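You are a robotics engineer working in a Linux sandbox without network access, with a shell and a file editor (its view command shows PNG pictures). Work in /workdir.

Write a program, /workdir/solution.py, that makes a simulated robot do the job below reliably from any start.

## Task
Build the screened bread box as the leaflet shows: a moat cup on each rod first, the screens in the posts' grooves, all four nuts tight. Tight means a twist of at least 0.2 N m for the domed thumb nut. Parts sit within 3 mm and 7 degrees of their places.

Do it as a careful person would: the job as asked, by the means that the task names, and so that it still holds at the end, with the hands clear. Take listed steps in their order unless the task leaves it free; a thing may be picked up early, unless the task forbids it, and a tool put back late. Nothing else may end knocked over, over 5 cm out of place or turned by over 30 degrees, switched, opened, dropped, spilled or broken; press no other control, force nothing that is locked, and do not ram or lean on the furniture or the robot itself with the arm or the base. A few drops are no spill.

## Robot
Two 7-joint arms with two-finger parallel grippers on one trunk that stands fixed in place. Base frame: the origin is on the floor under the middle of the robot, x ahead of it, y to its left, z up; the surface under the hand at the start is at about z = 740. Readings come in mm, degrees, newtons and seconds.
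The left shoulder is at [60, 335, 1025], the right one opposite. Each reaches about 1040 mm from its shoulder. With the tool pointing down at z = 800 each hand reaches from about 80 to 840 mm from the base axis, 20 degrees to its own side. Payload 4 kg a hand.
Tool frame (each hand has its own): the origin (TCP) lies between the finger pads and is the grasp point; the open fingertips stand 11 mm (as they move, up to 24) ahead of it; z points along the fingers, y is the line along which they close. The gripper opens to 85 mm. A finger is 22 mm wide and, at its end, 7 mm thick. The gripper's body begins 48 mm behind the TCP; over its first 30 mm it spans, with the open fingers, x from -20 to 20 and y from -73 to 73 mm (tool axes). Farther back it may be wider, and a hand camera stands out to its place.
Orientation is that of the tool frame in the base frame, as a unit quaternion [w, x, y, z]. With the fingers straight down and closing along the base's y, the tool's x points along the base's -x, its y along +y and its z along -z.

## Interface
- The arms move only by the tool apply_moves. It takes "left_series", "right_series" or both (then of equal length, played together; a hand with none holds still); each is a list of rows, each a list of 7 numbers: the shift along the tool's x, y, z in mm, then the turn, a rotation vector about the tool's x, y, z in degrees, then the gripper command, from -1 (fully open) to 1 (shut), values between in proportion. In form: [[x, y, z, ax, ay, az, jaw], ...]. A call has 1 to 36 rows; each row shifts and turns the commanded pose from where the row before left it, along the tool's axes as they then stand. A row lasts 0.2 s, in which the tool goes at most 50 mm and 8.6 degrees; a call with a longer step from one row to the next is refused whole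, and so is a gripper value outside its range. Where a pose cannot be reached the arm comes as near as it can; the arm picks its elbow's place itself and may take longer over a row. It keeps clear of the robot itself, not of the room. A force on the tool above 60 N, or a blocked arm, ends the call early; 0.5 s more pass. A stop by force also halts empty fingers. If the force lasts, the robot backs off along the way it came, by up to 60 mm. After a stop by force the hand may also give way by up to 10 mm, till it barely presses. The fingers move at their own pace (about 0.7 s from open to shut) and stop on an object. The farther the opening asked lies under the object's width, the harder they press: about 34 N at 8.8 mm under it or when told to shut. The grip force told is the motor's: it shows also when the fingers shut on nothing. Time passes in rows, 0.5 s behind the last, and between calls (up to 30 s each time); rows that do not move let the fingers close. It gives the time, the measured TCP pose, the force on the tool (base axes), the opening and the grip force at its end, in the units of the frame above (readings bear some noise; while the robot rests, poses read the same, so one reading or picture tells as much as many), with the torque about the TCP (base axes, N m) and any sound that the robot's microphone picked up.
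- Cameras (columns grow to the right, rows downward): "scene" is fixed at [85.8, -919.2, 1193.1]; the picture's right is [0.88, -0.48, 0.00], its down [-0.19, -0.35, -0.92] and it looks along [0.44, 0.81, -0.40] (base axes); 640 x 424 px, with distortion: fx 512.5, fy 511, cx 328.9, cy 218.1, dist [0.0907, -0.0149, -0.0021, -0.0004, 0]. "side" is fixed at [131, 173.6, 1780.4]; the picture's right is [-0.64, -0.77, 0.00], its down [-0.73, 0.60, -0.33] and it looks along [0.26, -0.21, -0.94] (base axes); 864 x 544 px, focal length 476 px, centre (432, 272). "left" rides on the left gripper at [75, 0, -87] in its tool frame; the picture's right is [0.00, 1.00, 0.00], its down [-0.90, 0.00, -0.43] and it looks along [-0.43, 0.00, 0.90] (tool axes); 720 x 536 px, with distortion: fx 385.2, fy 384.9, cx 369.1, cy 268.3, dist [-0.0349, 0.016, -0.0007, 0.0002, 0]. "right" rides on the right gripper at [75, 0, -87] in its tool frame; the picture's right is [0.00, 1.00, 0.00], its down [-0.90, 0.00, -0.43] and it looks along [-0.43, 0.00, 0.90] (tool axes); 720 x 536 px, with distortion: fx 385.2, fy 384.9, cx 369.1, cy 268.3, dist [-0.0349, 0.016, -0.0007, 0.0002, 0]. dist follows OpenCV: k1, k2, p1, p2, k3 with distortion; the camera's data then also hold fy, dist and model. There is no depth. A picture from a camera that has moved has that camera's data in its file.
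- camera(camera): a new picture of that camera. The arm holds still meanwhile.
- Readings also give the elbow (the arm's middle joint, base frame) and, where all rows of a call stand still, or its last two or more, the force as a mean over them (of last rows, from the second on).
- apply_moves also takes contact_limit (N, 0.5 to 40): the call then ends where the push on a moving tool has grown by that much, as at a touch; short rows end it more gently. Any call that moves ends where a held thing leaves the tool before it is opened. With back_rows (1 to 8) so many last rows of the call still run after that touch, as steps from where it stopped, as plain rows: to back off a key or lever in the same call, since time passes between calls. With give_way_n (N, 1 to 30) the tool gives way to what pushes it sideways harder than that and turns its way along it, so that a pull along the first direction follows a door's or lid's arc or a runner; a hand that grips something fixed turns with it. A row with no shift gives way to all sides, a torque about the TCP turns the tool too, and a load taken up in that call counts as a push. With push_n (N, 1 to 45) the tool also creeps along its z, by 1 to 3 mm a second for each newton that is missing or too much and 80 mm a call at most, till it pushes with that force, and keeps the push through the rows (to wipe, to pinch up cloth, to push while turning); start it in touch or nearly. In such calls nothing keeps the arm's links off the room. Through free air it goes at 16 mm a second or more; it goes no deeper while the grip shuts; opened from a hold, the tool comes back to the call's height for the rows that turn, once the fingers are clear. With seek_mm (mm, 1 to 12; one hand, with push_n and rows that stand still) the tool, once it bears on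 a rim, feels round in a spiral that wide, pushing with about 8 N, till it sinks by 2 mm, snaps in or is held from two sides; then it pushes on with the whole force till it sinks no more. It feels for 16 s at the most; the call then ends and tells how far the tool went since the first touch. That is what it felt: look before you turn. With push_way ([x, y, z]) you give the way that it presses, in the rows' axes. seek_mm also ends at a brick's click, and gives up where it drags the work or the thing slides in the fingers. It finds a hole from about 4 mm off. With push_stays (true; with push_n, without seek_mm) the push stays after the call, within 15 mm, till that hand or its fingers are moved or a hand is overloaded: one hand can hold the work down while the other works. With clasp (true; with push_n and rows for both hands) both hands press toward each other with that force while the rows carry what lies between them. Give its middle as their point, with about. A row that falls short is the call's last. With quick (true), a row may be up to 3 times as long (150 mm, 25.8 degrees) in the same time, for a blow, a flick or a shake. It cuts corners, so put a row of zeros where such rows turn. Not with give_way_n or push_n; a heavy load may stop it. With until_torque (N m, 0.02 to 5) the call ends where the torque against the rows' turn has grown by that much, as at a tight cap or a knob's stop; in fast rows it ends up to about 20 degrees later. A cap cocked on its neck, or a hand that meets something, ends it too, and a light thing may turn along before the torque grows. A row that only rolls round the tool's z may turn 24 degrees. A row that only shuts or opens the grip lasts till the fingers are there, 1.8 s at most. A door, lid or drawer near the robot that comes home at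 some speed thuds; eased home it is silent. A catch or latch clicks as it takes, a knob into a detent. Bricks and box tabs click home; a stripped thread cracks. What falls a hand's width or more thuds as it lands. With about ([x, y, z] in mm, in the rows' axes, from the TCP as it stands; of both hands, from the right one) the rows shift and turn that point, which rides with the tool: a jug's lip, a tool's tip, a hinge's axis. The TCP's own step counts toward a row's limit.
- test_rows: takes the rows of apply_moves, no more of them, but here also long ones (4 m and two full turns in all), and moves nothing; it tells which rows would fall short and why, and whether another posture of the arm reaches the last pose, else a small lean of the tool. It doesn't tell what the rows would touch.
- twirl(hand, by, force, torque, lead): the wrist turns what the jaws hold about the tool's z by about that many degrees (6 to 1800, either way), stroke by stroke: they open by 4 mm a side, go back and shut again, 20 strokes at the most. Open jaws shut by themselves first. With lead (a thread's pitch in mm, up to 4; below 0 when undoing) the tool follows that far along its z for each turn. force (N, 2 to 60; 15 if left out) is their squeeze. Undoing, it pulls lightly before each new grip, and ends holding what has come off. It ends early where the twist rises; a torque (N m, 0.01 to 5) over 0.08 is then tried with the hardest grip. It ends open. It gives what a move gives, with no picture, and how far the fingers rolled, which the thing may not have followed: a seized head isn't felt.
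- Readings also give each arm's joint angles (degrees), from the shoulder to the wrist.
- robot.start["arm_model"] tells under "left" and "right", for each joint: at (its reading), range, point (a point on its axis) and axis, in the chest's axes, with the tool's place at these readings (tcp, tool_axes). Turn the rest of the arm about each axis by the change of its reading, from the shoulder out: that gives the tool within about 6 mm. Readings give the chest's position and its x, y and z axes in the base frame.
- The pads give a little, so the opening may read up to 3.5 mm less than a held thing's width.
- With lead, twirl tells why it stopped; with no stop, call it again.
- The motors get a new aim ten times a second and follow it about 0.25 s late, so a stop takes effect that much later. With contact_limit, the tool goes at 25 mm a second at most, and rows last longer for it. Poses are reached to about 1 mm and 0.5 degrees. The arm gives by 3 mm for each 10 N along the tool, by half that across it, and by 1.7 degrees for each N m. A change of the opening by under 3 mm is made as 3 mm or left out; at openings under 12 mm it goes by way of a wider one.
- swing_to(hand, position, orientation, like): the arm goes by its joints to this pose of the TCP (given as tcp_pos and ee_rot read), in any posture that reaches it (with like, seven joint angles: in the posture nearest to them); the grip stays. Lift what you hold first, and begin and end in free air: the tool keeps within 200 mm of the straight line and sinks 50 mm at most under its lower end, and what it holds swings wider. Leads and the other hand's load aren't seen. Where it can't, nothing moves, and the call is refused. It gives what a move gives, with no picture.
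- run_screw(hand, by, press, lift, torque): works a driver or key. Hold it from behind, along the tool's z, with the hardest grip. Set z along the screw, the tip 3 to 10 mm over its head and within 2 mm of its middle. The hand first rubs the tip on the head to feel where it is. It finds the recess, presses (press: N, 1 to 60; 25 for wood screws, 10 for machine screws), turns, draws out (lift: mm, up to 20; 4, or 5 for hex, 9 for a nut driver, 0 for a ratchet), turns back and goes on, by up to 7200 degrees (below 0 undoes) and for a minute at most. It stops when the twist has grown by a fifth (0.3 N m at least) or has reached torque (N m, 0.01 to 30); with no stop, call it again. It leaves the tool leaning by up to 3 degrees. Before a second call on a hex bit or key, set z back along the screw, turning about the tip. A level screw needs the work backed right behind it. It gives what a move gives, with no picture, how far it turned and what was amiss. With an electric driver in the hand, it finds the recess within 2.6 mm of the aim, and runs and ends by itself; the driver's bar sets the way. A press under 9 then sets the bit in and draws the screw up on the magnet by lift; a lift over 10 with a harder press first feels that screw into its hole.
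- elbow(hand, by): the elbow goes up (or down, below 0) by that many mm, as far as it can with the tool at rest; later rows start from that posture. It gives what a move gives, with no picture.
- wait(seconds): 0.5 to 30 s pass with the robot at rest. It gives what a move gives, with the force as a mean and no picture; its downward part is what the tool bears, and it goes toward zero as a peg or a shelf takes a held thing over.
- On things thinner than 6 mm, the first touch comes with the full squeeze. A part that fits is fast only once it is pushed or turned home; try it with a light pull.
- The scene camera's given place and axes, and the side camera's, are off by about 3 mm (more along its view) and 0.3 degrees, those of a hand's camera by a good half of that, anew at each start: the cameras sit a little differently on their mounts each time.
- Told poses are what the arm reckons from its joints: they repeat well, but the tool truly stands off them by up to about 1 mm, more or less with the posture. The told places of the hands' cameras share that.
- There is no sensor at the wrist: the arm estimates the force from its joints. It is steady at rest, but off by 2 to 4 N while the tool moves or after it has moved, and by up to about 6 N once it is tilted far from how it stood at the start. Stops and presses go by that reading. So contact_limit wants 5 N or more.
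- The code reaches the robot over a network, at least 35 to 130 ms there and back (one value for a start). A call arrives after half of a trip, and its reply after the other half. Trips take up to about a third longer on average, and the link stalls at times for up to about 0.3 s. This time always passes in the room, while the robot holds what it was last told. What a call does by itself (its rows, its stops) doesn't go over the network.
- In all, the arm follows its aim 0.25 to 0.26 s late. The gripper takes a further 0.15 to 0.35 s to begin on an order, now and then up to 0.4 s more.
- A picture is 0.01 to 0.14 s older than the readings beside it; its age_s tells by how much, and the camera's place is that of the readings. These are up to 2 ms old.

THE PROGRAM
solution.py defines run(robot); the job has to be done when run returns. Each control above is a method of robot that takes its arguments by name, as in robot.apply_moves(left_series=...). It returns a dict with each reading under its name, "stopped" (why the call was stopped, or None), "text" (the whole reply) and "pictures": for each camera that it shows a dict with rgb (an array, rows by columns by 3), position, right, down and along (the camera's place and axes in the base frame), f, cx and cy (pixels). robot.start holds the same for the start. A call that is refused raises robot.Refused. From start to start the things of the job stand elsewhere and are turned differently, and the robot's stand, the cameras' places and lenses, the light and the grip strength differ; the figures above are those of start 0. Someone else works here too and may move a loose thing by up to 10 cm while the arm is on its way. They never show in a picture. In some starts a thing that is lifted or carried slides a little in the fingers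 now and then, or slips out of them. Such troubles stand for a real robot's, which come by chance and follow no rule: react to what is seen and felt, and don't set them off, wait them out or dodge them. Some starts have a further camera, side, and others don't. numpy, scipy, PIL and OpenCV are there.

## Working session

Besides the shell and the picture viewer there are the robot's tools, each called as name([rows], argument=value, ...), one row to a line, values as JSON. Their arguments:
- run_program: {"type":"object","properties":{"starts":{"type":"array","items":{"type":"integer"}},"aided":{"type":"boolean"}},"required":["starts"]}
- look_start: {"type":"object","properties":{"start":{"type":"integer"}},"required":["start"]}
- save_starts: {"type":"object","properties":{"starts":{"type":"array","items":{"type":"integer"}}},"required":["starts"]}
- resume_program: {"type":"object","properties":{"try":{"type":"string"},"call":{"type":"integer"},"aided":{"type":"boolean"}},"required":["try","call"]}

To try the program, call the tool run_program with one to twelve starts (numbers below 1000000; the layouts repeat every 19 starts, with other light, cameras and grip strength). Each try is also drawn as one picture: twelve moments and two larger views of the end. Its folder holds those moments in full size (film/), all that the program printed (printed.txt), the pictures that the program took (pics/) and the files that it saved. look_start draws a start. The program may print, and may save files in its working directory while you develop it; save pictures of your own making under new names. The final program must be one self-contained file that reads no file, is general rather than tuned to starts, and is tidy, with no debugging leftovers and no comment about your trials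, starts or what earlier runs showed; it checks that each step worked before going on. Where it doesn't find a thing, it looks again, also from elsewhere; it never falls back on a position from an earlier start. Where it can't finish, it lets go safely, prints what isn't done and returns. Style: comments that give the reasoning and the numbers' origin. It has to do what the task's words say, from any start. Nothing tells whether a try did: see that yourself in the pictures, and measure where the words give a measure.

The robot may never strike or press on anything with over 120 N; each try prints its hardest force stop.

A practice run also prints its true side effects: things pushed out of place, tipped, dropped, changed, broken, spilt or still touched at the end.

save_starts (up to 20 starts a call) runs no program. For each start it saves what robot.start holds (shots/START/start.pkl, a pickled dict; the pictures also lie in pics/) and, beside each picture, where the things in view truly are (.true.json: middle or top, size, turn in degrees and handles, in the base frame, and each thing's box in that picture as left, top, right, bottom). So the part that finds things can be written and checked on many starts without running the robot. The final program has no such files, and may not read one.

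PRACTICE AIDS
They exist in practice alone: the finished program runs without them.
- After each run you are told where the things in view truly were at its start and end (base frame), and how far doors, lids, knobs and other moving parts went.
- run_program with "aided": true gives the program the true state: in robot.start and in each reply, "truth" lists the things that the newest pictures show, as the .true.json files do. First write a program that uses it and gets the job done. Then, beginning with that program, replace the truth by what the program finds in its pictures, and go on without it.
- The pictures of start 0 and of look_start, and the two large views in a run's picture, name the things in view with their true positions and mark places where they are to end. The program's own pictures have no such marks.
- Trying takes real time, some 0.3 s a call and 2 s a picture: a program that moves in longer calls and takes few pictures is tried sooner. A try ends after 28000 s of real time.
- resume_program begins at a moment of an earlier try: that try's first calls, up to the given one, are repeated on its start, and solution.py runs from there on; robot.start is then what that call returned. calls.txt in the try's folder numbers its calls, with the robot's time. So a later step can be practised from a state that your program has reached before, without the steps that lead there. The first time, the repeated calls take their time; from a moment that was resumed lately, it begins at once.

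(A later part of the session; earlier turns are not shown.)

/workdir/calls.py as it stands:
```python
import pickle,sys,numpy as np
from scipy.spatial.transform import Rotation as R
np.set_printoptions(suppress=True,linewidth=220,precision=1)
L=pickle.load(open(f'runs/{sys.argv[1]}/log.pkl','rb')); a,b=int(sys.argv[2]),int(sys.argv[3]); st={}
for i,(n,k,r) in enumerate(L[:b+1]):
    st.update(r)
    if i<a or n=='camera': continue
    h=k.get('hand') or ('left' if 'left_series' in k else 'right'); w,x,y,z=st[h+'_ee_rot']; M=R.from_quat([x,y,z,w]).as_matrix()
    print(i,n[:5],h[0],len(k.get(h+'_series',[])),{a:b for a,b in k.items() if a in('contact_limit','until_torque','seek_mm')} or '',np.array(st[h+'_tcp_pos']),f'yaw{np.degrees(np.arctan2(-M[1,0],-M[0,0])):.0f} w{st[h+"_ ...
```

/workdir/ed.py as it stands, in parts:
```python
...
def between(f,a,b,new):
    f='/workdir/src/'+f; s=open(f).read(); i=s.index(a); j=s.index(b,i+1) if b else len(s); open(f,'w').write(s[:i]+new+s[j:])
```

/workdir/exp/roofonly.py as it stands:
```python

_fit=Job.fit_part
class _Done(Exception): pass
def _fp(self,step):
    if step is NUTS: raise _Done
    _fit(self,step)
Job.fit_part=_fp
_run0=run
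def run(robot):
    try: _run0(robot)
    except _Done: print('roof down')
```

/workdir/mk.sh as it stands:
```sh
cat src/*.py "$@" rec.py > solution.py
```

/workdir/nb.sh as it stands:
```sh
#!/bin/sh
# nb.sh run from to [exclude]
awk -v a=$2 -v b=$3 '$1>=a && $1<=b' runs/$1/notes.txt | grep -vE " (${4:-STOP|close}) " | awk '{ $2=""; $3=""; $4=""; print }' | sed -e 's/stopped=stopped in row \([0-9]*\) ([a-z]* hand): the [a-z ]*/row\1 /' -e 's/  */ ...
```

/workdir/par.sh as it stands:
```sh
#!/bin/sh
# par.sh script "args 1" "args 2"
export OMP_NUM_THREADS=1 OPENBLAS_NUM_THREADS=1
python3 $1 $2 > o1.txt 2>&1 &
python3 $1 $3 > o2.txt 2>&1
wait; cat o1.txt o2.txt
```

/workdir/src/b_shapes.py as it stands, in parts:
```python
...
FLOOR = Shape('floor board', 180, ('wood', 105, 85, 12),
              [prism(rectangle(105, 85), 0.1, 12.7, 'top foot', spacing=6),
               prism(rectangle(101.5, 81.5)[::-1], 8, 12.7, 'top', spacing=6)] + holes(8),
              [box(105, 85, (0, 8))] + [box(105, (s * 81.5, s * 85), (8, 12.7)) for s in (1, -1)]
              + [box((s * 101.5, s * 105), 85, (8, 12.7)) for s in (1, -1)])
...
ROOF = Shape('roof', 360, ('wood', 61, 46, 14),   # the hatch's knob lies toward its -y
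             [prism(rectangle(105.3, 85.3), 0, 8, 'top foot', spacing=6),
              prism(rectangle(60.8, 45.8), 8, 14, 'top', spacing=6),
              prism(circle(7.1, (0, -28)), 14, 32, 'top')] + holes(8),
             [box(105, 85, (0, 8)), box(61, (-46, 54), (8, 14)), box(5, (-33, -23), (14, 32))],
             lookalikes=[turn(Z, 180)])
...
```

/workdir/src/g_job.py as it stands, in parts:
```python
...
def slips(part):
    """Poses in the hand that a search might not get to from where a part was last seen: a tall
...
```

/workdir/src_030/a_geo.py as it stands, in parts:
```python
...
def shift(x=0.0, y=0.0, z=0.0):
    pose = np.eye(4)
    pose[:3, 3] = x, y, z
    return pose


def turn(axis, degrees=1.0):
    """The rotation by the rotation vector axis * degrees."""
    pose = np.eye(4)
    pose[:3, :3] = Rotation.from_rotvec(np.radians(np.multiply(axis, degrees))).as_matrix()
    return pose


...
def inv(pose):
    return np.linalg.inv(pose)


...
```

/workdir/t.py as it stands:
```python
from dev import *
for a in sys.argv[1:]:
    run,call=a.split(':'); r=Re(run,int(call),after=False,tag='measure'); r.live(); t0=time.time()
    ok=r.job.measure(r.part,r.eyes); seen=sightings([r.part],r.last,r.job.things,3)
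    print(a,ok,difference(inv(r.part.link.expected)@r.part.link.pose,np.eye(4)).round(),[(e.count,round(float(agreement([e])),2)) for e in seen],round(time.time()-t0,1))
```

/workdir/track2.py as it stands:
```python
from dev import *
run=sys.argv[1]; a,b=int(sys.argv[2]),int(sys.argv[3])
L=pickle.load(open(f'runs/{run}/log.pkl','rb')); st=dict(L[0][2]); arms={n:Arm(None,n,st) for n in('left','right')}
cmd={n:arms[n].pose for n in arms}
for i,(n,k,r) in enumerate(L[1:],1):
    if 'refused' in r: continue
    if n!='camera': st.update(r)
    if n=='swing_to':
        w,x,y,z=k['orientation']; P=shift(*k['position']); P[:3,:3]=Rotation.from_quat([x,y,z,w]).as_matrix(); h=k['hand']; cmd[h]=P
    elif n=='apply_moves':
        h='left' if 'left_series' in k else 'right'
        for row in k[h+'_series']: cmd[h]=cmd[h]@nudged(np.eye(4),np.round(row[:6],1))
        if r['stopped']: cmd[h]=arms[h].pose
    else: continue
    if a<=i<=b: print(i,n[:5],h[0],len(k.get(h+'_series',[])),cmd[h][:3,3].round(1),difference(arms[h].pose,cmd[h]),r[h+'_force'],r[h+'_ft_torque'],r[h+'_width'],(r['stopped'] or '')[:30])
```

```bash
cd /workdir && python - <<'E'
from ed import *
between('g_job.py',"def slips(part):","class Scene:",'''def slips(part):
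    """Poses in the hand that a search might not get to from where a part was last seen. A tall
    part may have slid far down, a board may sag, and a touch at its end tips a screen."""
    poses = [part.link.expected @ shift(z=-sink) for sink in np.arange(8, part.shape.height / 3, 8)]
    if part.shape.flat:
        pads, axis = shift(z=12), X / 2 if part.shape in (FLOOR, ROOF) else Y
        poses += [pads @ turn(axis, angle) @ inv(pads) @ part.link.pose for angle in (-16, -8, 8, 16)]
    return poses


''')
E
sh par.sh t.py "030_start55:531 030_start55:535 030_start55:590" "030_start52:547 030_start52:564 030_start53:599 030_start44:524 030_start55:604"
python mkres.py 030_start55 626 && sh mk.sh exp/state.py exp/roofonly.py
```

```text
030_start55:531 True [ -3.  -0. -11.  -0.  -3.  -1.] [(87, 0.4)] 1.3
030_start55:535 True [-12.   6. -22.  -0.  -9.   1.] [(67, 0.36), (298, 0.43)] 10.2
Traceback (most recent call last):
  File "/workdir/t.py", line 4, in <module>
    ok=r.job.measure(r.part,r.eyes); seen=sightings([r.part],r.last,r.job.things,3)
  File "/workdir/src/g_job.py", line 212, in measure
    raise Trouble('the plinth is not where it was')
dev.Trouble: the plinth is not where it was
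030_start52:547 True [-7.  8. -3. -0. -1. -3.] [(73, 0.57)] 1.3
030_start52:564 True [ -5.  -2. -12.  -8.  -0.   3.] [(61, 0.61)] 0.2
030_start53:599 True [-4. -1. -1.  0. -1.  1.] [(73, 0.61)] 1.2
030_start44:524 True [-6.  1. -5. -0. -3. -0.] [(65, 0.58)] 1.2
030_start55:604 True [-0.  3. -2. -0. -1. -2.] [(64, 0.48)] 0.4
```

resume_program(try="030_start55", call=626)

```text
start 55: the program ran to its end; ended at 1408 s after 40 calls; force stops 0; side effects: none; picture: runs/032_start55/film.png
truly, at the start (base frame, mm): bread box plinth middle [601.0, 2.0, 831.0], turned -86.0 degrees; rimmed floor board middle [646.0, 287.0, 768.0], turned -88.0 degrees; green roof board middle [606.0, -270.0, 769.0], turned -100.0 degrees; moat cup middle [430.0, -71.0, 756.0], turned 45.0 degrees; grooved post middle [453.0, -186.0, 792.0], turned -100.0 degrees; moat cup middle [389.0, -215.0, 756.0], turned -78.0 degrees; grooved post middle [455.0, -254.0, 792.0], turned 58.0 degrees; moat cup middle [378.0, -295.0, 756.0], turned -88.0 degrees; grooved post middle [462.0, -306.0, 792.0], turned -7.0 degrees; moat cup middle [428.0, -426.0, 756.0], turned -67.0 degrees; grooved post middle [455.0, -355.0, 792.0], turned -165.0 degrees; long fly screen middle [479.0, 285.0, 798.0], turned -80.0 degrees; long fly screen middle [445.0, 279.0, 798.0], turned -80.0 degrees; short fly screen middle [412.0, 273.0, 798.0], turned -80.0 degrees; short fly screen middle [378.0, 267.0, 798.0], turned -80.0 degrees; domed thumb nut middle [369.0, 124.0, 750.0], turned 48.0 degrees
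truly, at the end (base frame, mm): bread box plinth middle [605.0, 5.0, 831.0], turned -84.0 degrees; rimmed floor board middle [606.0, 5.0, 794.0], turned -84.0 degrees; green roof board middle [606.0, 4.0, 908.0], turned -84.0 degrees; moat cup middle [665.0, 102.0, 772.0], turned 56.0 degrees; grooved post middle [526.0, 86.0, 848.0], turned -85.0 degrees; moat cup middle [684.0, -77.0, 772.0], turned -69.0 degrees; grooved post middle [665.0, 101.0, 848.0], turned -173.0 degrees; moat cup middle [545.0, -92.0, 772.0], turned -81.0 degrees; grooved post middle [546.0, -92.0, 848.0], turned 9.0 degrees; moat cup middle [526.0, 86.0, 772.0], turned -50.0 degrees; grooved post middle [685.0, -78.0, 848.0], turned 96.0 degrees; long fly screen middle [536.0, -3.0, 848.0], turned -84.0 degrees; long fly screen middle [675.0, 12.0, 848.0], turned -84.0 degrees; short fly screen middle [595.0, 93.0, 848.0], turned 6.0 degrees; short fly screen middle [615.0, -84.0, 848.0], turned -174.0 degrees; domed thumb nut middle [369.0, 124.0, 750.0], turned 48.0 degrees
roof down
```

```bash
cd /workdir && grep -h " trouble " runs/02[5-9]*/notes.txt runs/030_start{38,39,41,43,44,46,50,53,68}/notes.txt | sed 's/.*what=//' | sed 's/[-0-9.]\+/N/g' | sort | uniq -c | sort -rn | head -24; W=130 sh nb.sh 030_start50 430 510 | grep -v survey; W=130 sh nb.sh 030_start50 955 1010 | grep -v survey;  python calls.py 030_start50 970 977
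```

```text
     13 there is no way for a cup to its seat
      5 the cup is not where it was
      4 the nut is not where it was
      4 the left hand did not arrive: stopped in row N (left hand): the held thing left the tool; the comman
      3 there is no way for a fallen post to its seat
      2 the right hand did not arrive: stopped in row N (right hand): the held thing left the tool; the comm
      2 the fingers shut to N mm on the cup
      1 the short screen does not sit right
      1 the short screen does not go in
      1 the right hand did not arrive: stopped in row N (right hand): the held thing left the tool; the com
      1 the right hand did not arrive: [N   N  N  N  N  N]
      1 the right hand did not arrive: [ N N  N N N  N ]
      1 the post is not where it was
      1 the post catches N mm over its seat
      1 the long screen does not sit right
      1 the left hand did not arrive: [ N N N N N N]
      1 the left hand did not arrive: [ N N N N  N  N]
      1 the left hand did not arrive: [ N  N N N   N   N]
      1 the left hand did not arrive: [ N  N N   N   N  N]
      1 the cup is not to be seen in the hand
      1 a post is no longer where it was
      1 a nut is not down on the roof
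432 way what=post arm=left at=[482. -63. 740.] seat=3 to=[732. 91. 796.] worth=-35
441 measure match=[318, 0.73] built=[0.0] at=[481.5 -61.4 951.8] tilt=0.4
441 sunk mm=0.1
445 measure match=[319, 0.71, 266, 0.62] built=[0.74, 0.64] at=[731.6 88.1 953.3] tilt=0.5
448 measure match=[317, 0.71, 263, 0.63] built=[0.77, 0.64] at=[730.5 88. 926.1] tilt=0.4
448 line miss=[-0.32 0.74 0.24 0.09 0.34 0.57] offset=0.94
452 measure match=[318, 0.72, 258, 0.66] built=[0.77, 0.65] at=[731.4 87.5 903.5] tilt=0.3
452 down height=107.6  force=[-1.9, 3.5, 0.2]
456 measure match=[317, 0.63, 232, 0.61] built=[0.77, 0.63] at=[730.5 86.7 798.6] tilt=0.7
456 down slid=2.7  force=[1.3, -0.4, 1.9]
459 measure match=[315, 0.66, 233, 0.58] built=[0.77, 0.65] at=[730.4 87.4 798. ] tilt=0.4
459 down slid=2.0  force=[-2.6, 2.4, 0.2]
462 measure match=[316, 0.64, 234, 0.6] built=[0.79, 0.63] at=[729.1 87.9 798. ] tilt=0.4
462 down slid=2.1  force=[0.4, 3.9, 1.0]
465 measure match=[315, 0.63, 233, 0.61] built=[0.77, 0.64] at=[727.5 89. 797.6] tilt=0.2
465 down slid=1.7  force=[0.0, 4.9, 2.0]
468 measure match=[316, 0.63, 235, 0.55] built=[0.78, 0.65] at=[726.3 89.2 797.7] tilt=0.2
468 down slid=1.8  force=[-2.9, 4.8, 0.8]
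471 measure match=[316, 0.64, 236, 0.61] built=[0.78, 0.65] at=[724.6 90. 798.6] tilt=0.3
471 down slid=2.7  force=[1.9, 5.4, -0.1]
471 trouble what=the post catches 3 mm over its seat
506 way what=post arm=left at=[485. -61. 740.] seat=3 to=[724. 91. 796.] worth=-34
958 stroke turns=5.8 stops=0 w=35.9
962 stroke turns=6.0 stops=0 w=35.9
966 stroke turns=6.2 stops=0 w=35.9
970 stroke turns=6.3 stops=1 w=35.9
974 stroke turns=6.5 stops=0 w=35.9
975 trouble what=the right hand did not arrive: [-2. 8.2 2.1 0.2 0.3 0.1]
1006 way what=strokes arm=right seat=0 grip=2 sweep=108
1009 measure match=[73, 0.55] built=[0.65] at=[728.3 -90.1 909.6] tilt=0.4
970 apply r 1  [725.3 -92.1 937.2] yaw-148 w35.9 [ 1.  0. -0.]  
971 apply r 4  [726.2 -93.4 939.2] yaw-123 w35.9 [ 0. -0. -0.]  
972 apply r 1  [726.6 -93.8 938.2] yaw-123 w25.5 [ 2. -0. -0.]  
973 apply r 10 {'until_torque': 0.30000000000000004} [726.7 -93.4 938.2] yaw165 w25.5 [ 4. -7.  1.]  
974 apply r 1  [726.7 -93.6 938.2] yaw165 w35.9 [1. 0. 1.]  
975 apply r 11  [724.8 -85.2 940.1] yaw-124 w36.3 [ 2. -0. -1.]  
976 apply r 1  [724.7 -85.1 938.9] yaw-124 w48.5 [1. 1. 0.]  
977 apply r 6 {'contact_limit': 15} [ 712.1 -103.6  977.8] yaw-124 w48.5 [-0.  1. -0.]  
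```

```bash
cd /workdir && python track2.py 030_start50 446 471 | cut -c1-130; python calls.py 030_start50 454 460 j;  python track2.py 030_start50 966 976 | cut -c1-130; python calls.py 030_start50 971 975 j; W=130 sh nb.sh 030_start50 506 545
```

```text
446 apply l 7 [ 731.4   90.5 1015.2] [ 0.43 -1.42 -1.47  0.44  0.59 -0.3 ] [-1.5, 1.9, -0.4] [-0.32, -0.32, -0.08] 21.8 
449 apply l 11 [732.2  89.2 996. ] [0. 0. 0. 0. 0. 0.] [-2.3, 1.1, -0.1] [-0.28, -0.29, -0.05] 21.8 stopped in row 11 (left hand):
450 apply l 3 [732.2  89.2 990.4] [-0.12  0.04  0.8   0.    0.    0.  ] [-1.9, 3.5, 0.2] [-0.41, -0.17, -0.05] 21.8 
453 apply l 23 [731.6  88.5 899.4] [ 0.71  0.24  1.89 -0.02 -0.13 -0.7 ] [0.8, 0.4, 2.2] [-0.37, -0.12, 0.03] 21.8 
454 apply l 7 [731.   87.9 883.3] [ 0.86  0.71  2.91  0.52 -0.14 -0.72] [1.3, -0.4, 1.9] [-0.06, -0.27, 0.07] 21.8 
457 apply l 8 [731.2  87.1 882.9] [ 0.19  1.91  2.28  0.62  0.04 -0.71] [-2.6, 2.4, 0.2] [0.18, -0.44, 0.03] 21.8 
460 apply l 8 [729.3  88.3 882.4] [ 1.24  0.94  3.09  0.36 -0.32 -0.8 ] [0.4, 3.9, 1.0] [-0.29, -0.51, -0.16] 21.8 
463 apply l 8 [728.6  87.8 882.6] [ 0.1   2.1   2.55  1.06  0.05 -0.94] [0.0, 4.9, 2.0] [0.06, -0.17, -0.13] 21.8 
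466 apply l 8 [727.3  88.1 882.7] [ 0.28  2.4   2.68  1.31 -0.18 -1.14] [-2.9, 4.8, 0.8] [0.13, -0.82, 0.0] 21.8 
469 apply l 8 [725.6  89.3 882.7] [ 0.32  2.    3.33  0.69 -0.37 -1.14] [1.9, 5.4, -0.1] [-0.39, -0.25, -0.02] 21.8 
454 apply l 7 {'contact_limit': 8} [731.9  88.6 886.2] yaw1 w21.8 [ 1. -0.  2.] [ 19.  54.  -8.  54.  14.  59. 151.]  
457 apply l 8 {'contact_limit': 9} [731.4  89.  885.2] yaw1 w21.8 [-3.  2.  0.] [ 19.  53.  -8.  54.  14.  59. 150.]  
460 apply l 8 {'contact_limit': 10} [730.5  89.2 885.5] yaw1 w21.8 [0. 4. 1.] [ 19.  54.  -8.  54.  14.  60. 150.]  
966 apply r 1 [723.7 -85.8 937.8] [-0.25  0.36  0.13  0.12 -0.28  0.5 ] [1.6, 0.2, 1.3] [0.28, 0.5, 0.0] 35.9 
967 apply r 11 [726.8 -93.6 938.3] [-0.58  0.33 -0.75 -0.08 -0.12  0.85] [0.3, 0.7, 0.1] [0.07, 0.32, 0.17] 35.5 
968 apply r 1 [726.8 -93.6 938.3] [-0.38  0.03 -0.45 -0.08 -0.12  0.85] [0.3, -0.2, 1.2] [-0.07, 0.29, 0.24] 25.9 
969 apply r 10 [725.3 -92.1 937.2] [0. 0. 0. 0. 0. 0.] [1.5, 0.1, -0.1] [0.17, 0.36, 0.29] 24.8 stopped in row 5 (right hand):
970 apply r 1 [725.3 -92.1 937.2] [0. 0. 0. 0. 0. 0.] [1.1, 0.1, -0.1] [0.09, 0.41, 0.27] 35.9 
971 apply r 4 [726.7 -93.3 938.2] [-0.55 -0.09  1.01  0.   -0.26  0.18] [0.5, -0.5, -0.2] [0.25, 0.4, 0.25] 35.9 
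972 apply r 1 [726.7 -93.3 938.2] [-0.15 -0.49  0.01 -0.17 -0.23  0.26] [1.7, -0.1, -0.4] [0.08, 0.15, 0.21] 25.5 
973 apply r 10 [724.2 -85.2 938.3] [ 2.5  -8.15 -0.1  -0.05 -0.06 -0.  ] [3.6, -6.9, 1.3] [0.08, 0.32, 0.52] 25.5 
974 apply r 1 [724.2 -85.2 938.3] [ 2.5  -8.35 -0.1  -0.06 -0.17  0.  ] [0.9, 0.3, 0.9] [0.2, 0.46, 0.25] 35.9 
975 apply r 11 [724.4 -84.8 938.6] [ 0.4  -0.41  1.51 -0.06  0.18  0.37] [1.6, -0.1, -0.6] [-0.05, 0.24, -0.01] 36.3 
976 apply r 1 [724.4 -84.8 938.6] [ 0.3  -0.31  0.31 -0.06  0.18  0.37] [0.7, 1.0, 0.2] [-0.02, 0.36, 0.23] 48.5 
971 apply r 4  [726.2 -93.4 939.2] yaw-123 w35.9 [ 0. -0. -0.] [ -5.  50. -34.  66.   7.  47.  40.]  
972 apply r 1  [726.6 -93.8 938.2] yaw-123 w25.5 [ 2. -0. -0.] [ -5.  50. -34.  66.   7.  47.  40.]  
973 apply r 10 {'until_torque': 0.30000000000000004} [726.7 -93.4 938.2] yaw165 w25.5 [ 4. -7.  1.] [ 37.  45.  17.  68.  11.  46. -48.]  
974 apply r 1  [726.7 -93.6 938.2] yaw165 w35.9 [1. 0. 1.] [ 37.  45.  17.  68.  11.  46. -48.]  
975 apply r 11  [724.8 -85.2 940.1] yaw-124 w36.3 [ 2. -0. -1.] [ -4.  50. -33.  65.   6.  47.  39.]  
506 survey plint658,-1,-88 cup724,91,-73 floor658,-2,-88 post591,-94,1 post730,-89,92 post584,86,-89 cup730,-88,77 cup585,86,62 cu
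506 way what=post arm=left at=[485. -61. 740.] seat=3 to=[724. 91. 796.] worth=-34
516 measure match=[149, 0.78] built=[0.0] at=[483.6 -62.4 951.4] tilt=0.3
516 sunk mm=1.2
520 measure match=[143, 0.56, 315, 0.73] built=[0.71, 0.7] at=[722.6 90.3 954.6] tilt=0.4
523 measure match=[150, 0.61, 343, 0.69] built=[0.71, 0.71] at=[722. 91.7 925.1] tilt=0.3
523 line miss=[-1.14 0.31 -0.64 0.29 0.21 -0.66] offset=1.33
526 measure match=[149, 0.59, 346, 0.72] built=[0.72, 0.71] at=[722.8 91.6 926.2] tilt=0.1
526 line miss=[-0.38 0.27 0.54 0.25 -0.02 0.33] offset=0.55
530 measure match=[150, 0.62, 344, 0.69] built=[0.72, 0.72] at=[722.6 91. 908.7] tilt=0.3
530 down height=113.0 row3 =[-3.8, 2.9, 0.9]
533 measure match=[145, 0.61, 343, 0.72] built=[0.68, 0.66] at=[723.6 91. 829.9] tilt=1.1
533 down felt=34.3
537 measure match=[143, 0.52, 322, 0.64] built=[0.69, 0.65] at=[723.5 91.2 795.5] tilt=0.3
537 down slid=-0.2  force=[-0.4, 3.3, 3.6]
543 measure match=[164, 0.53, 389, 0.74] built=[0.7, 0.68] at=[724. 91.6 795.4] tilt=0.6
543 seated miss=[-0.7 -0.2 -0.5] turned=0.3 tilt=0.7
543 way what=long screen arm=left at=[578. 266. 746.] seat=1 to=[587. -4. 796.] worth=-12
```

```bash
cd /workdir && sh mk.sh && sh par.sh mock.py "9" "14" | tail -4 | cut -c1-200
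```

```text
  File "/workdir/mock.py", line 5, in <module>
    W={**pickle.load(open('w1.pkl','rb')),**pickle.load(open('w2.pkl','rb'))}
      ^^^^^^^^^^^^^^^^^^^^^^^^^^^^^^^^^^^^^^^^^^^^^^^^^^^^^^^^^^^^^^^^^^^^^^^
TypeError: 'list' object is not a mapping
```

```bash
cd /workdir && cat worlds.py; sed -n 1,12p mock.py
```

```text
"""runs the survey offline on recorded pictures; checks it against the truth and saves the worlds for the mock"""
from dev import *
out={}
for run in sys.argv[2:]:
    R=[]
    for r in replay(run):
        R.append(r)
        if len(R)==12: break
    arms=R[0][1]; T=true_things([t for r in R for t in r[3]])
    fk=Fake(); fk.start=pickle.load(open('shots/0/start.pkl','rb')); job=Job(fk); job.arms=[arms['left'],arms['right']]
    job.look_around=lambda:[r[2] for r in R]; t0=time.process_time(); ok=job.survey(); err={}
    for t in job.things:
        d=min([(np.linalg.norm((o.pose-t.pose)[:2,3]),abs(wrap(yaw_of(o.pose)-yaw_of(t.pose),t.shape.period or 1))) for o in T if o.shape is t.shape] or [(99,0)])
        err.setdefault(t.shape.name[:5],[]).append(f'{d[0]:.0f}'+(f'/{d[1]:.0f}' if d[1]>4 and t.shape is not NUT else ''))
    n=int(run.split('start')[1])%19
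    print(run,n,ok,f'{time.process_time()-t0:.0f}s',' '.join(f"{k}:{','.join(v)}" for k,v in err.items()),flush=True)
    out[n]=([(t.shape.name,t.pose) for t in job.things],{getattr(k,'name',k):np.array(v) for k,v in job.fixtures.items()})
pickle.dump(out,open(sys.argv[1],'wb'))
"""kinematic mock: perfect vision, no contacts; reports planning failures, joint limits and near misses"""
import dev
from dev import *
VERB=os.environ.get('V')
W={**pickle.load(open('w1.pkl','rb')),**pickle.load(open('w2.pkl','rb'))}
if os.path.exists('w3.pkl'): W.update(pickle.load(open('w3.pkl','rb')))
def load_world(job,n):
    T,F=W[n]; job.things=[Thing(SH[k],p,sliding(SH[k],1,1)) for k,p in T]; job.plinth=job.things[0]; job.fixtures=dict(F); job.spots=pickle.load(open('spots.pkl','rb'))[n]
class Mock:
    class Refused(Exception): pass
    def __init__(s,n):
        from lib_dev import start
```

```bash
cd /workdir && ls -d runs/01[89]_* | sed 's/runs.//' | tr '\n' ' '; sed -i "s/w1.pkl/worlds1.pkl/; s/w2.pkl/worlds2.pkl/" mock.py; A=$(ls -d runs/018_* | sed 's/runs.//' | tr '\n' ' '); B=$(ls -d runs/019_* | sed 's/runs.//' | tr '\n' ' '); time sh par.sh worlds.py "worlds1.pkl $A" "worlds2.pkl $B" | cut -c1-170; sh par.sh mock.py "9" "14" | tail -4 | cut -c1-200
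```

```text
018_start20 018_start21 018_start22 018_start24 018_start25 018_start26 018_start27 018_start28 018_start29 018_start30 019_start23 019_start31 019_start33 019_start34 019_start35 019_start36 019_start37 018_start20 1 True 35s plint:1 floor:0 roof:1 long :0,0 short:1,1 post:1,0,0,1 cup:0,1,1,1 nut:66,89,0,77
018_start21 2 True 39s plint:1 floor:1 roof:1 long :1,1 short:0,1 post:1,1,0,1 cup:0,1,1,0 nut:102,62,1,95
018_start22 3 True 39s plint:1 floor:2 roof:1 long :2,0 short:1,0 post:1,1,1,1 cup:1,1,1,1 nut:66,1,54,84
018_start24 5 True 36s plint:1 floor:1 roof:1 long :1,0 short:1,1 post:1,1,1,0 cup:1,1,1,1 nut:1,161,239,135
018_start25 6 True 36s plint:1 floor:0 roof:1 long :1,1 short:1,1 post:1,1,0,0 cup:0,0,0,0 nut:237,155,103,1
018_start26 7 True 36s plint:1 floor:1 roof:1 long :1,1 short:1,1 post:1,1,1,0 cup:0,0,1,1 nut:74,85,59,1
018_start27 8 True 36s plint:1 floor:1 roof:1 long :1,1 short:1,0 post:1,1,1,1 cup:1,0,0,1 nut:176,69,1,72
018_start28 9 True 36s plint:1 floor:1 roof:0 long :1,2 short:1,2 post:1,1,1,1 cup:1,1,1,1 nut:66,143,70,1
018_start29 10 True 36s plint:2 floor:2 roof:1 long :2,2 short:1,1 post:1,2,1,1 cup:1,2,1,1 nut:117,165,2,253
018_start30 11 True 35s plint:1 floor:2 roof:0 long :2,2 short:3,1 post:1,1,1,1 cup:1,1,1,1 nut:355,53,1,118
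019_start23 4 True 43s plint:0 floor:0 roof:1 long :2,1 short:1,0 post:1,0,1,1 cup:1,0,1,0 nut:170,189,1,109
019_start31 12 True 40s plint:1 floor:2 roof:1 long :1,1 short:3,2 post:1,1,1,1 cup:1,1,1,1 nut:124,56,1,52
019_start33 14 True 37s plint:0 floor:1 roof:1 long :2,1 short:0,1 post:0,0,1,1 cup:1,1,0,0 nut:1,59,98,162
019_start34 15 True 34s plint:1 floor:1 roof:2 long :1,1 short:1,3 post:1,1,1,1 cup:2,2,1,2 nut:110,60,224,2
019_start35 16 True 36s plint:1 floor:1 roof:0 long :1,1 short:1,1 post:1,1,1,0 cup:0,0,0,0 nut:137,79,1,90
019_start36 17 True 38s plint:1 floor:2 roof:1 long :0,2 short:1,1 post:1,1,0,0 cup:0,1,1,1 nut:123,1,91,310
019_start37 18 True 33s plint:1 floor:1 roof:1 long :2,3 short:3,2 post:1,1,1,1 cup:2,1,1,1 nut:344,519,210,1
9 t=2435 cpu=47 floor0:l-8 squar:r0 squar:r1 squar:l1 squar:l0 roof0:r-20 strok0:r0 strok2:l0 strok1:r0 strok3:l0 [squar r move gap-1 arm40 ease30] [squar r move gap-10 arm40 ease26] [squar r move gap
14 t=2577 cpu=59 cupNone:r-22 floorNone:l-13 over:r-4 squar:r7 squar:l1 squar:r8 squar:r0 roofNone:r-35 over:l-7 strok0:r0 strok2:r2 strok1:l0 strok3:r0
real	6m9.963s
user	10m26.128s
sys	0m3.722s
```

```bash
cd /workdir && export OMP_NUM_THREADS=1; (python worlds.py w3.pkl 025_start0 027_start13 | cut -c1-130) & SRC=src_030 python mock.py 9 | cut -c1-600; wait; grep -n "gap" mock.py | cut -c1-220
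```

```text
9 t=2435 cpu=47 floor0:l-8 squar:r0 squar:r1 squar:l1 squar:l0 roof0:r-20 strok0:r0 strok2:l0 strok1:r0 strok3:l0 [squar r move gap-1 arm40 ease30] [squar r move gap-10 arm40 ease26] [squar r move gap-19 arm40 ease22] [squar r swing gap-19 arm40 ease15]
025_start0 0 True 33s plint:1 floor:1 roof:1 long :2,1 short:2,2 post:1,1,2,1 cup:1,2,1,2 nut:1,143,97,138
027_start13 13 True 32s plint:0 floor:1 roof:1 long :1,1 short:1,2 post:1,1,1,0 cup:0,0,1,1 nut:96,1,170,267
30:        if g<(8 if kind=='swing' else 1.5) or o<10 or e<2: s.warn.append(f'[{s.what} {k[0]} {kind} gap{g:.0f} arm{o:.0f} ease{e:.0f}]')
```

```bash
cd /workdir && sed -n 13,75p mock.py | cut -c1-260
```

```text
        s.start=start(n%19); s.st=dict(s.start); s.time=0; s.job=None; s.warn=[]; s.what=''; s.part=None
        s.A={k:Arm(None,k,s.st) for k in('left','right')}; s.cmd={k:a.pose for k,a in s.A.items()}
        for k,a in s.A.items(): s.set(k,a.joints); s.cmd[k]=a.pose
        s.start=dict(s.st); s.n=0
    def set(s,k,q):
        P=s.A[k].chain.forward(q[None])[0][0]; x,y,z,w=Rotation.from_matrix(P[:3,:3]).as_quat()
        s.st.update({k+'_joint angles':q.tolist(),k+'_tcp_pos':P[:3,3].tolist(),k+'_ee_rot':[w,x,y,z]})
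    def reply(s,stopped=None): return dict(s.st,stopped=stopped)
    def check(s,k,Q,kind):
        j=s.job
        if j is None or j.plinth is None: return
        a=[a for a in j.arms if a.name==k][0]; Q=np.array(Q); P=a.chain.forward(Q)[0]
        ob=np.concatenate([*j.fixtures.values(),solid(t for t in j.things if t.carrier is not a and (t is not s.part or kind=='swing'))])
        H=placed(P,hand_boxes(s.st[k+'_width']))
        g=min(clearance(H[:,4:],ob).min(),clearance(a.chain.links(Q),ob).min())
        o=min(clearance(H,a.other.boxes()).min(),clearance(a.chain.links(Q),a.other.boxes()).min())
        e=a.chain.ease(Q).min()
        if g<(8 if kind=='swing' else 1.5) or o<10 or e<2: s.warn.append(f'[{s.what} {k[0]} {kind} gap{g:.0f} arm{o:.0f} ease{e:.0f}]')
    def apply_moves(s,**kw):
        k='left' if 'left_series' in kw else 'right'; rows=kw[k+'_series']; a=s.A[k]; q=a.joints[None]; Q=[]
        assert 0<len(rows)<=36
        for r in rows:
            assert np.linalg.norm(r[:3])<=50 and np.linalg.norm(r[3:6])<=8.6 and abs(r[6])<=1,r
            s.cmd[k]=s.cmd[k]@nudged(np.eye(4),np.array(r[:6]))
            for _ in range(4): q,m=a.chain.toward(q,s.cmd[k]); q=np.clip(q,*a.chain.range.T)
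            Q.append(q[0]); s.time+=max(.2,np.linalg.norm(r[:3])/25*('contact_limit' in kw))
        w=(1-rows[-1][6])*42.5
        s.st[k+'_width']=max(w,s.thick) if w<1 else w
        s.set(k,q[0]); s.time+=.7; s.check(k,Q,'move')
        if 'until_torque' in kw:
            s.n+=1
            if s.n%20>16: return s.reply('torque')
        return s.reply()
    def swing_to(s,hand,position,orientation,like):
        q0=s.A[hand].joints; s.check(hand,np.linspace(q0,like,30),'swing')
        s.set(hand,np.array(like)); s.cmd[hand]=s.A[hand].pose; s.time+=7; return s.reply()
def play_(n):
    r=Mock(n); job=Job(r); r.job=job; r.thick=0; out=[]; t0=time.process_time()
    def note(tag,*a,**k):
        if VERB: print(tag,k)
        if tag=='way':
            r.what=f"{k['what'][:5]}{k.get('seat','')}"; out.append(f"{r.what}:{k['arm'][0]}{k.get('worth',k.get('grip'))}")
        if tag=='no viewpoint': out.append('(blind)')
    dev.note=note
    def survey():
        job.look_around()
        if job.plinth is None: load_world(job,n)
        return True
    job.survey=survey; job.check_loose=lambda *a:True
    def measure(part,eyes,**k):
        if 'earlier' in k and part.shape is NUT: part.link.pose=shift(z=-1.5)@part.link.pose
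        r.time+=.3*len(eyes); return True
    job.measure=measure
    for a in job.arms: a.look=lambda:None
    take=job.take
    def take_(leg,*a): r.thick=leg.grip.width; r.part=leg.origin.part; return take(leg,*a)
    job.take=take_
    tighten=job.tighten
    def tighten_(k): r.part=job.seated[NUTS][k]; r.thick=25; r.n=0; tighten(k)
    job.tighten=tighten_
    square=job.square
    def square_(p): r.part=p; r.thick=31; p.link.pose=p.seat@turn(Z,5); n=len(out); square(p); len(out)==n and out.append('NOSQUARE')
    job.square=square_
```

```bash
cd /workdir && sed -i 's|        if g<(8 if kind==.swing. else 1.5) or o<10 or e<2: s.warn|        if VERB and g<0: k2=int(np.argmin([min(clearance(H[:,4:],b[None]).min(),clearance(a.chain.links(Q),b[None]).min()) for b in ob])); print("HIT",P[0][:3,3],P[-1][:3,3],tilt_of(P[-1]),ob[k2][[0,4]].round().tolist(),[round(clearance(H[:,i:i+1],ob[k2][None]).min()) for i in range(len(H[0]))])\n&|' mock.py && V=1 python mock.py 9 | grep -B3 -A1 HIT | cut -c1-250 | head -30; sed -n 76,90p mock.py | cut -c1-200
```

```text
turned {'by': np.float64(5.0)}
turned {'by': np.float64(0.0)}
way {'what': 'square', 'arm': 'left', 'at': array([466.,  88., 796.]), 'grip': 1, 'turned': np.float64(5.0)}
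HIT [ 443.03 -109.63  996.  ] [ 435.53 -119.63 1016.  ] 165.06926554670943 [[-50.0, 0.0, 1400.0], [100.0, 50.0, 400.0]] [40, 40, 40, 40, 40, 40, 40, 40, 40, 40, 40, 40, 40, 40, 40, 40]
HIT [ 428.03 -129.63 1036.  ] [ 420.53 -139.63 1056.  ] 165.06926554625434 [[-50.0, 0.0, 1400.0], [100.0, 50.0, 400.0]] [40, 40, 40, 40, 40, 40, 40, 40, 40, 40, 40, 40, 40, 40, 40, 40]
HIT [ 413.03 -149.63 1076.  ] [ 405.53 -159.63 1096.  ] 165.06926554498872 [[-50.0, 0.0, 1400.0], [100.0, 50.0, 400.0]] [40, 40, 40, 40, 40, 40, 40, 40, 40, 40, 40, 40, 40, 40, 40, 40]
HIT [ 405.53 -159.63 1096.  ] [ 425.11 -498.39 1115.81] 179.998198242856 [[-50.0, 0.0, 1400.0], [100.0, 50.0, 400.0]] [40, 40, 40, 40, 40, 40, 40, 40, 40, 40, 40, 40, 40, 40, 40, 40]
turned {'by': np.float64(5.0)}
    job.square=square_
    job.draw_in(); job.free_hands(); job.survey()
    for _ in range(20):
        try: job.build(); break
        except Trouble as t:
            out.append(f'!!{t}'); todo=[s for s in LEAFLET if len(job.seated[s])<len(s.seats)]
            if todo:
                step=todo[0]; parts=[p for p in job.things if p.shape is step.shape and p not in job.seated[step].values()]
                seat=[k for k in range(len(step.seats)) if k not in job.seated[step]][0]
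                p=parts[0] if parts else Thing(step.shape,np.eye(4),np.eye(6))
                out.append(str(p.pose[:2,3].round()))
                p.carrier=job.plinth; p.link=Link(step.seats[seat],np.eye(6)); job.seated[step][seat]=p; p.seat=p.link.pose
            else: job.tight.add([k for k in (0,2,1,3) if k not in job.tight][0])
            for a in job.arms: r.set(a.name,HOME); r.cmd[a.name]=r.A[a.name].pose; a.state.update(r.st); a.aim=a.pose; a.link=Link(a.pose,TOOL_SPREAD)
    job.free_hands()
```

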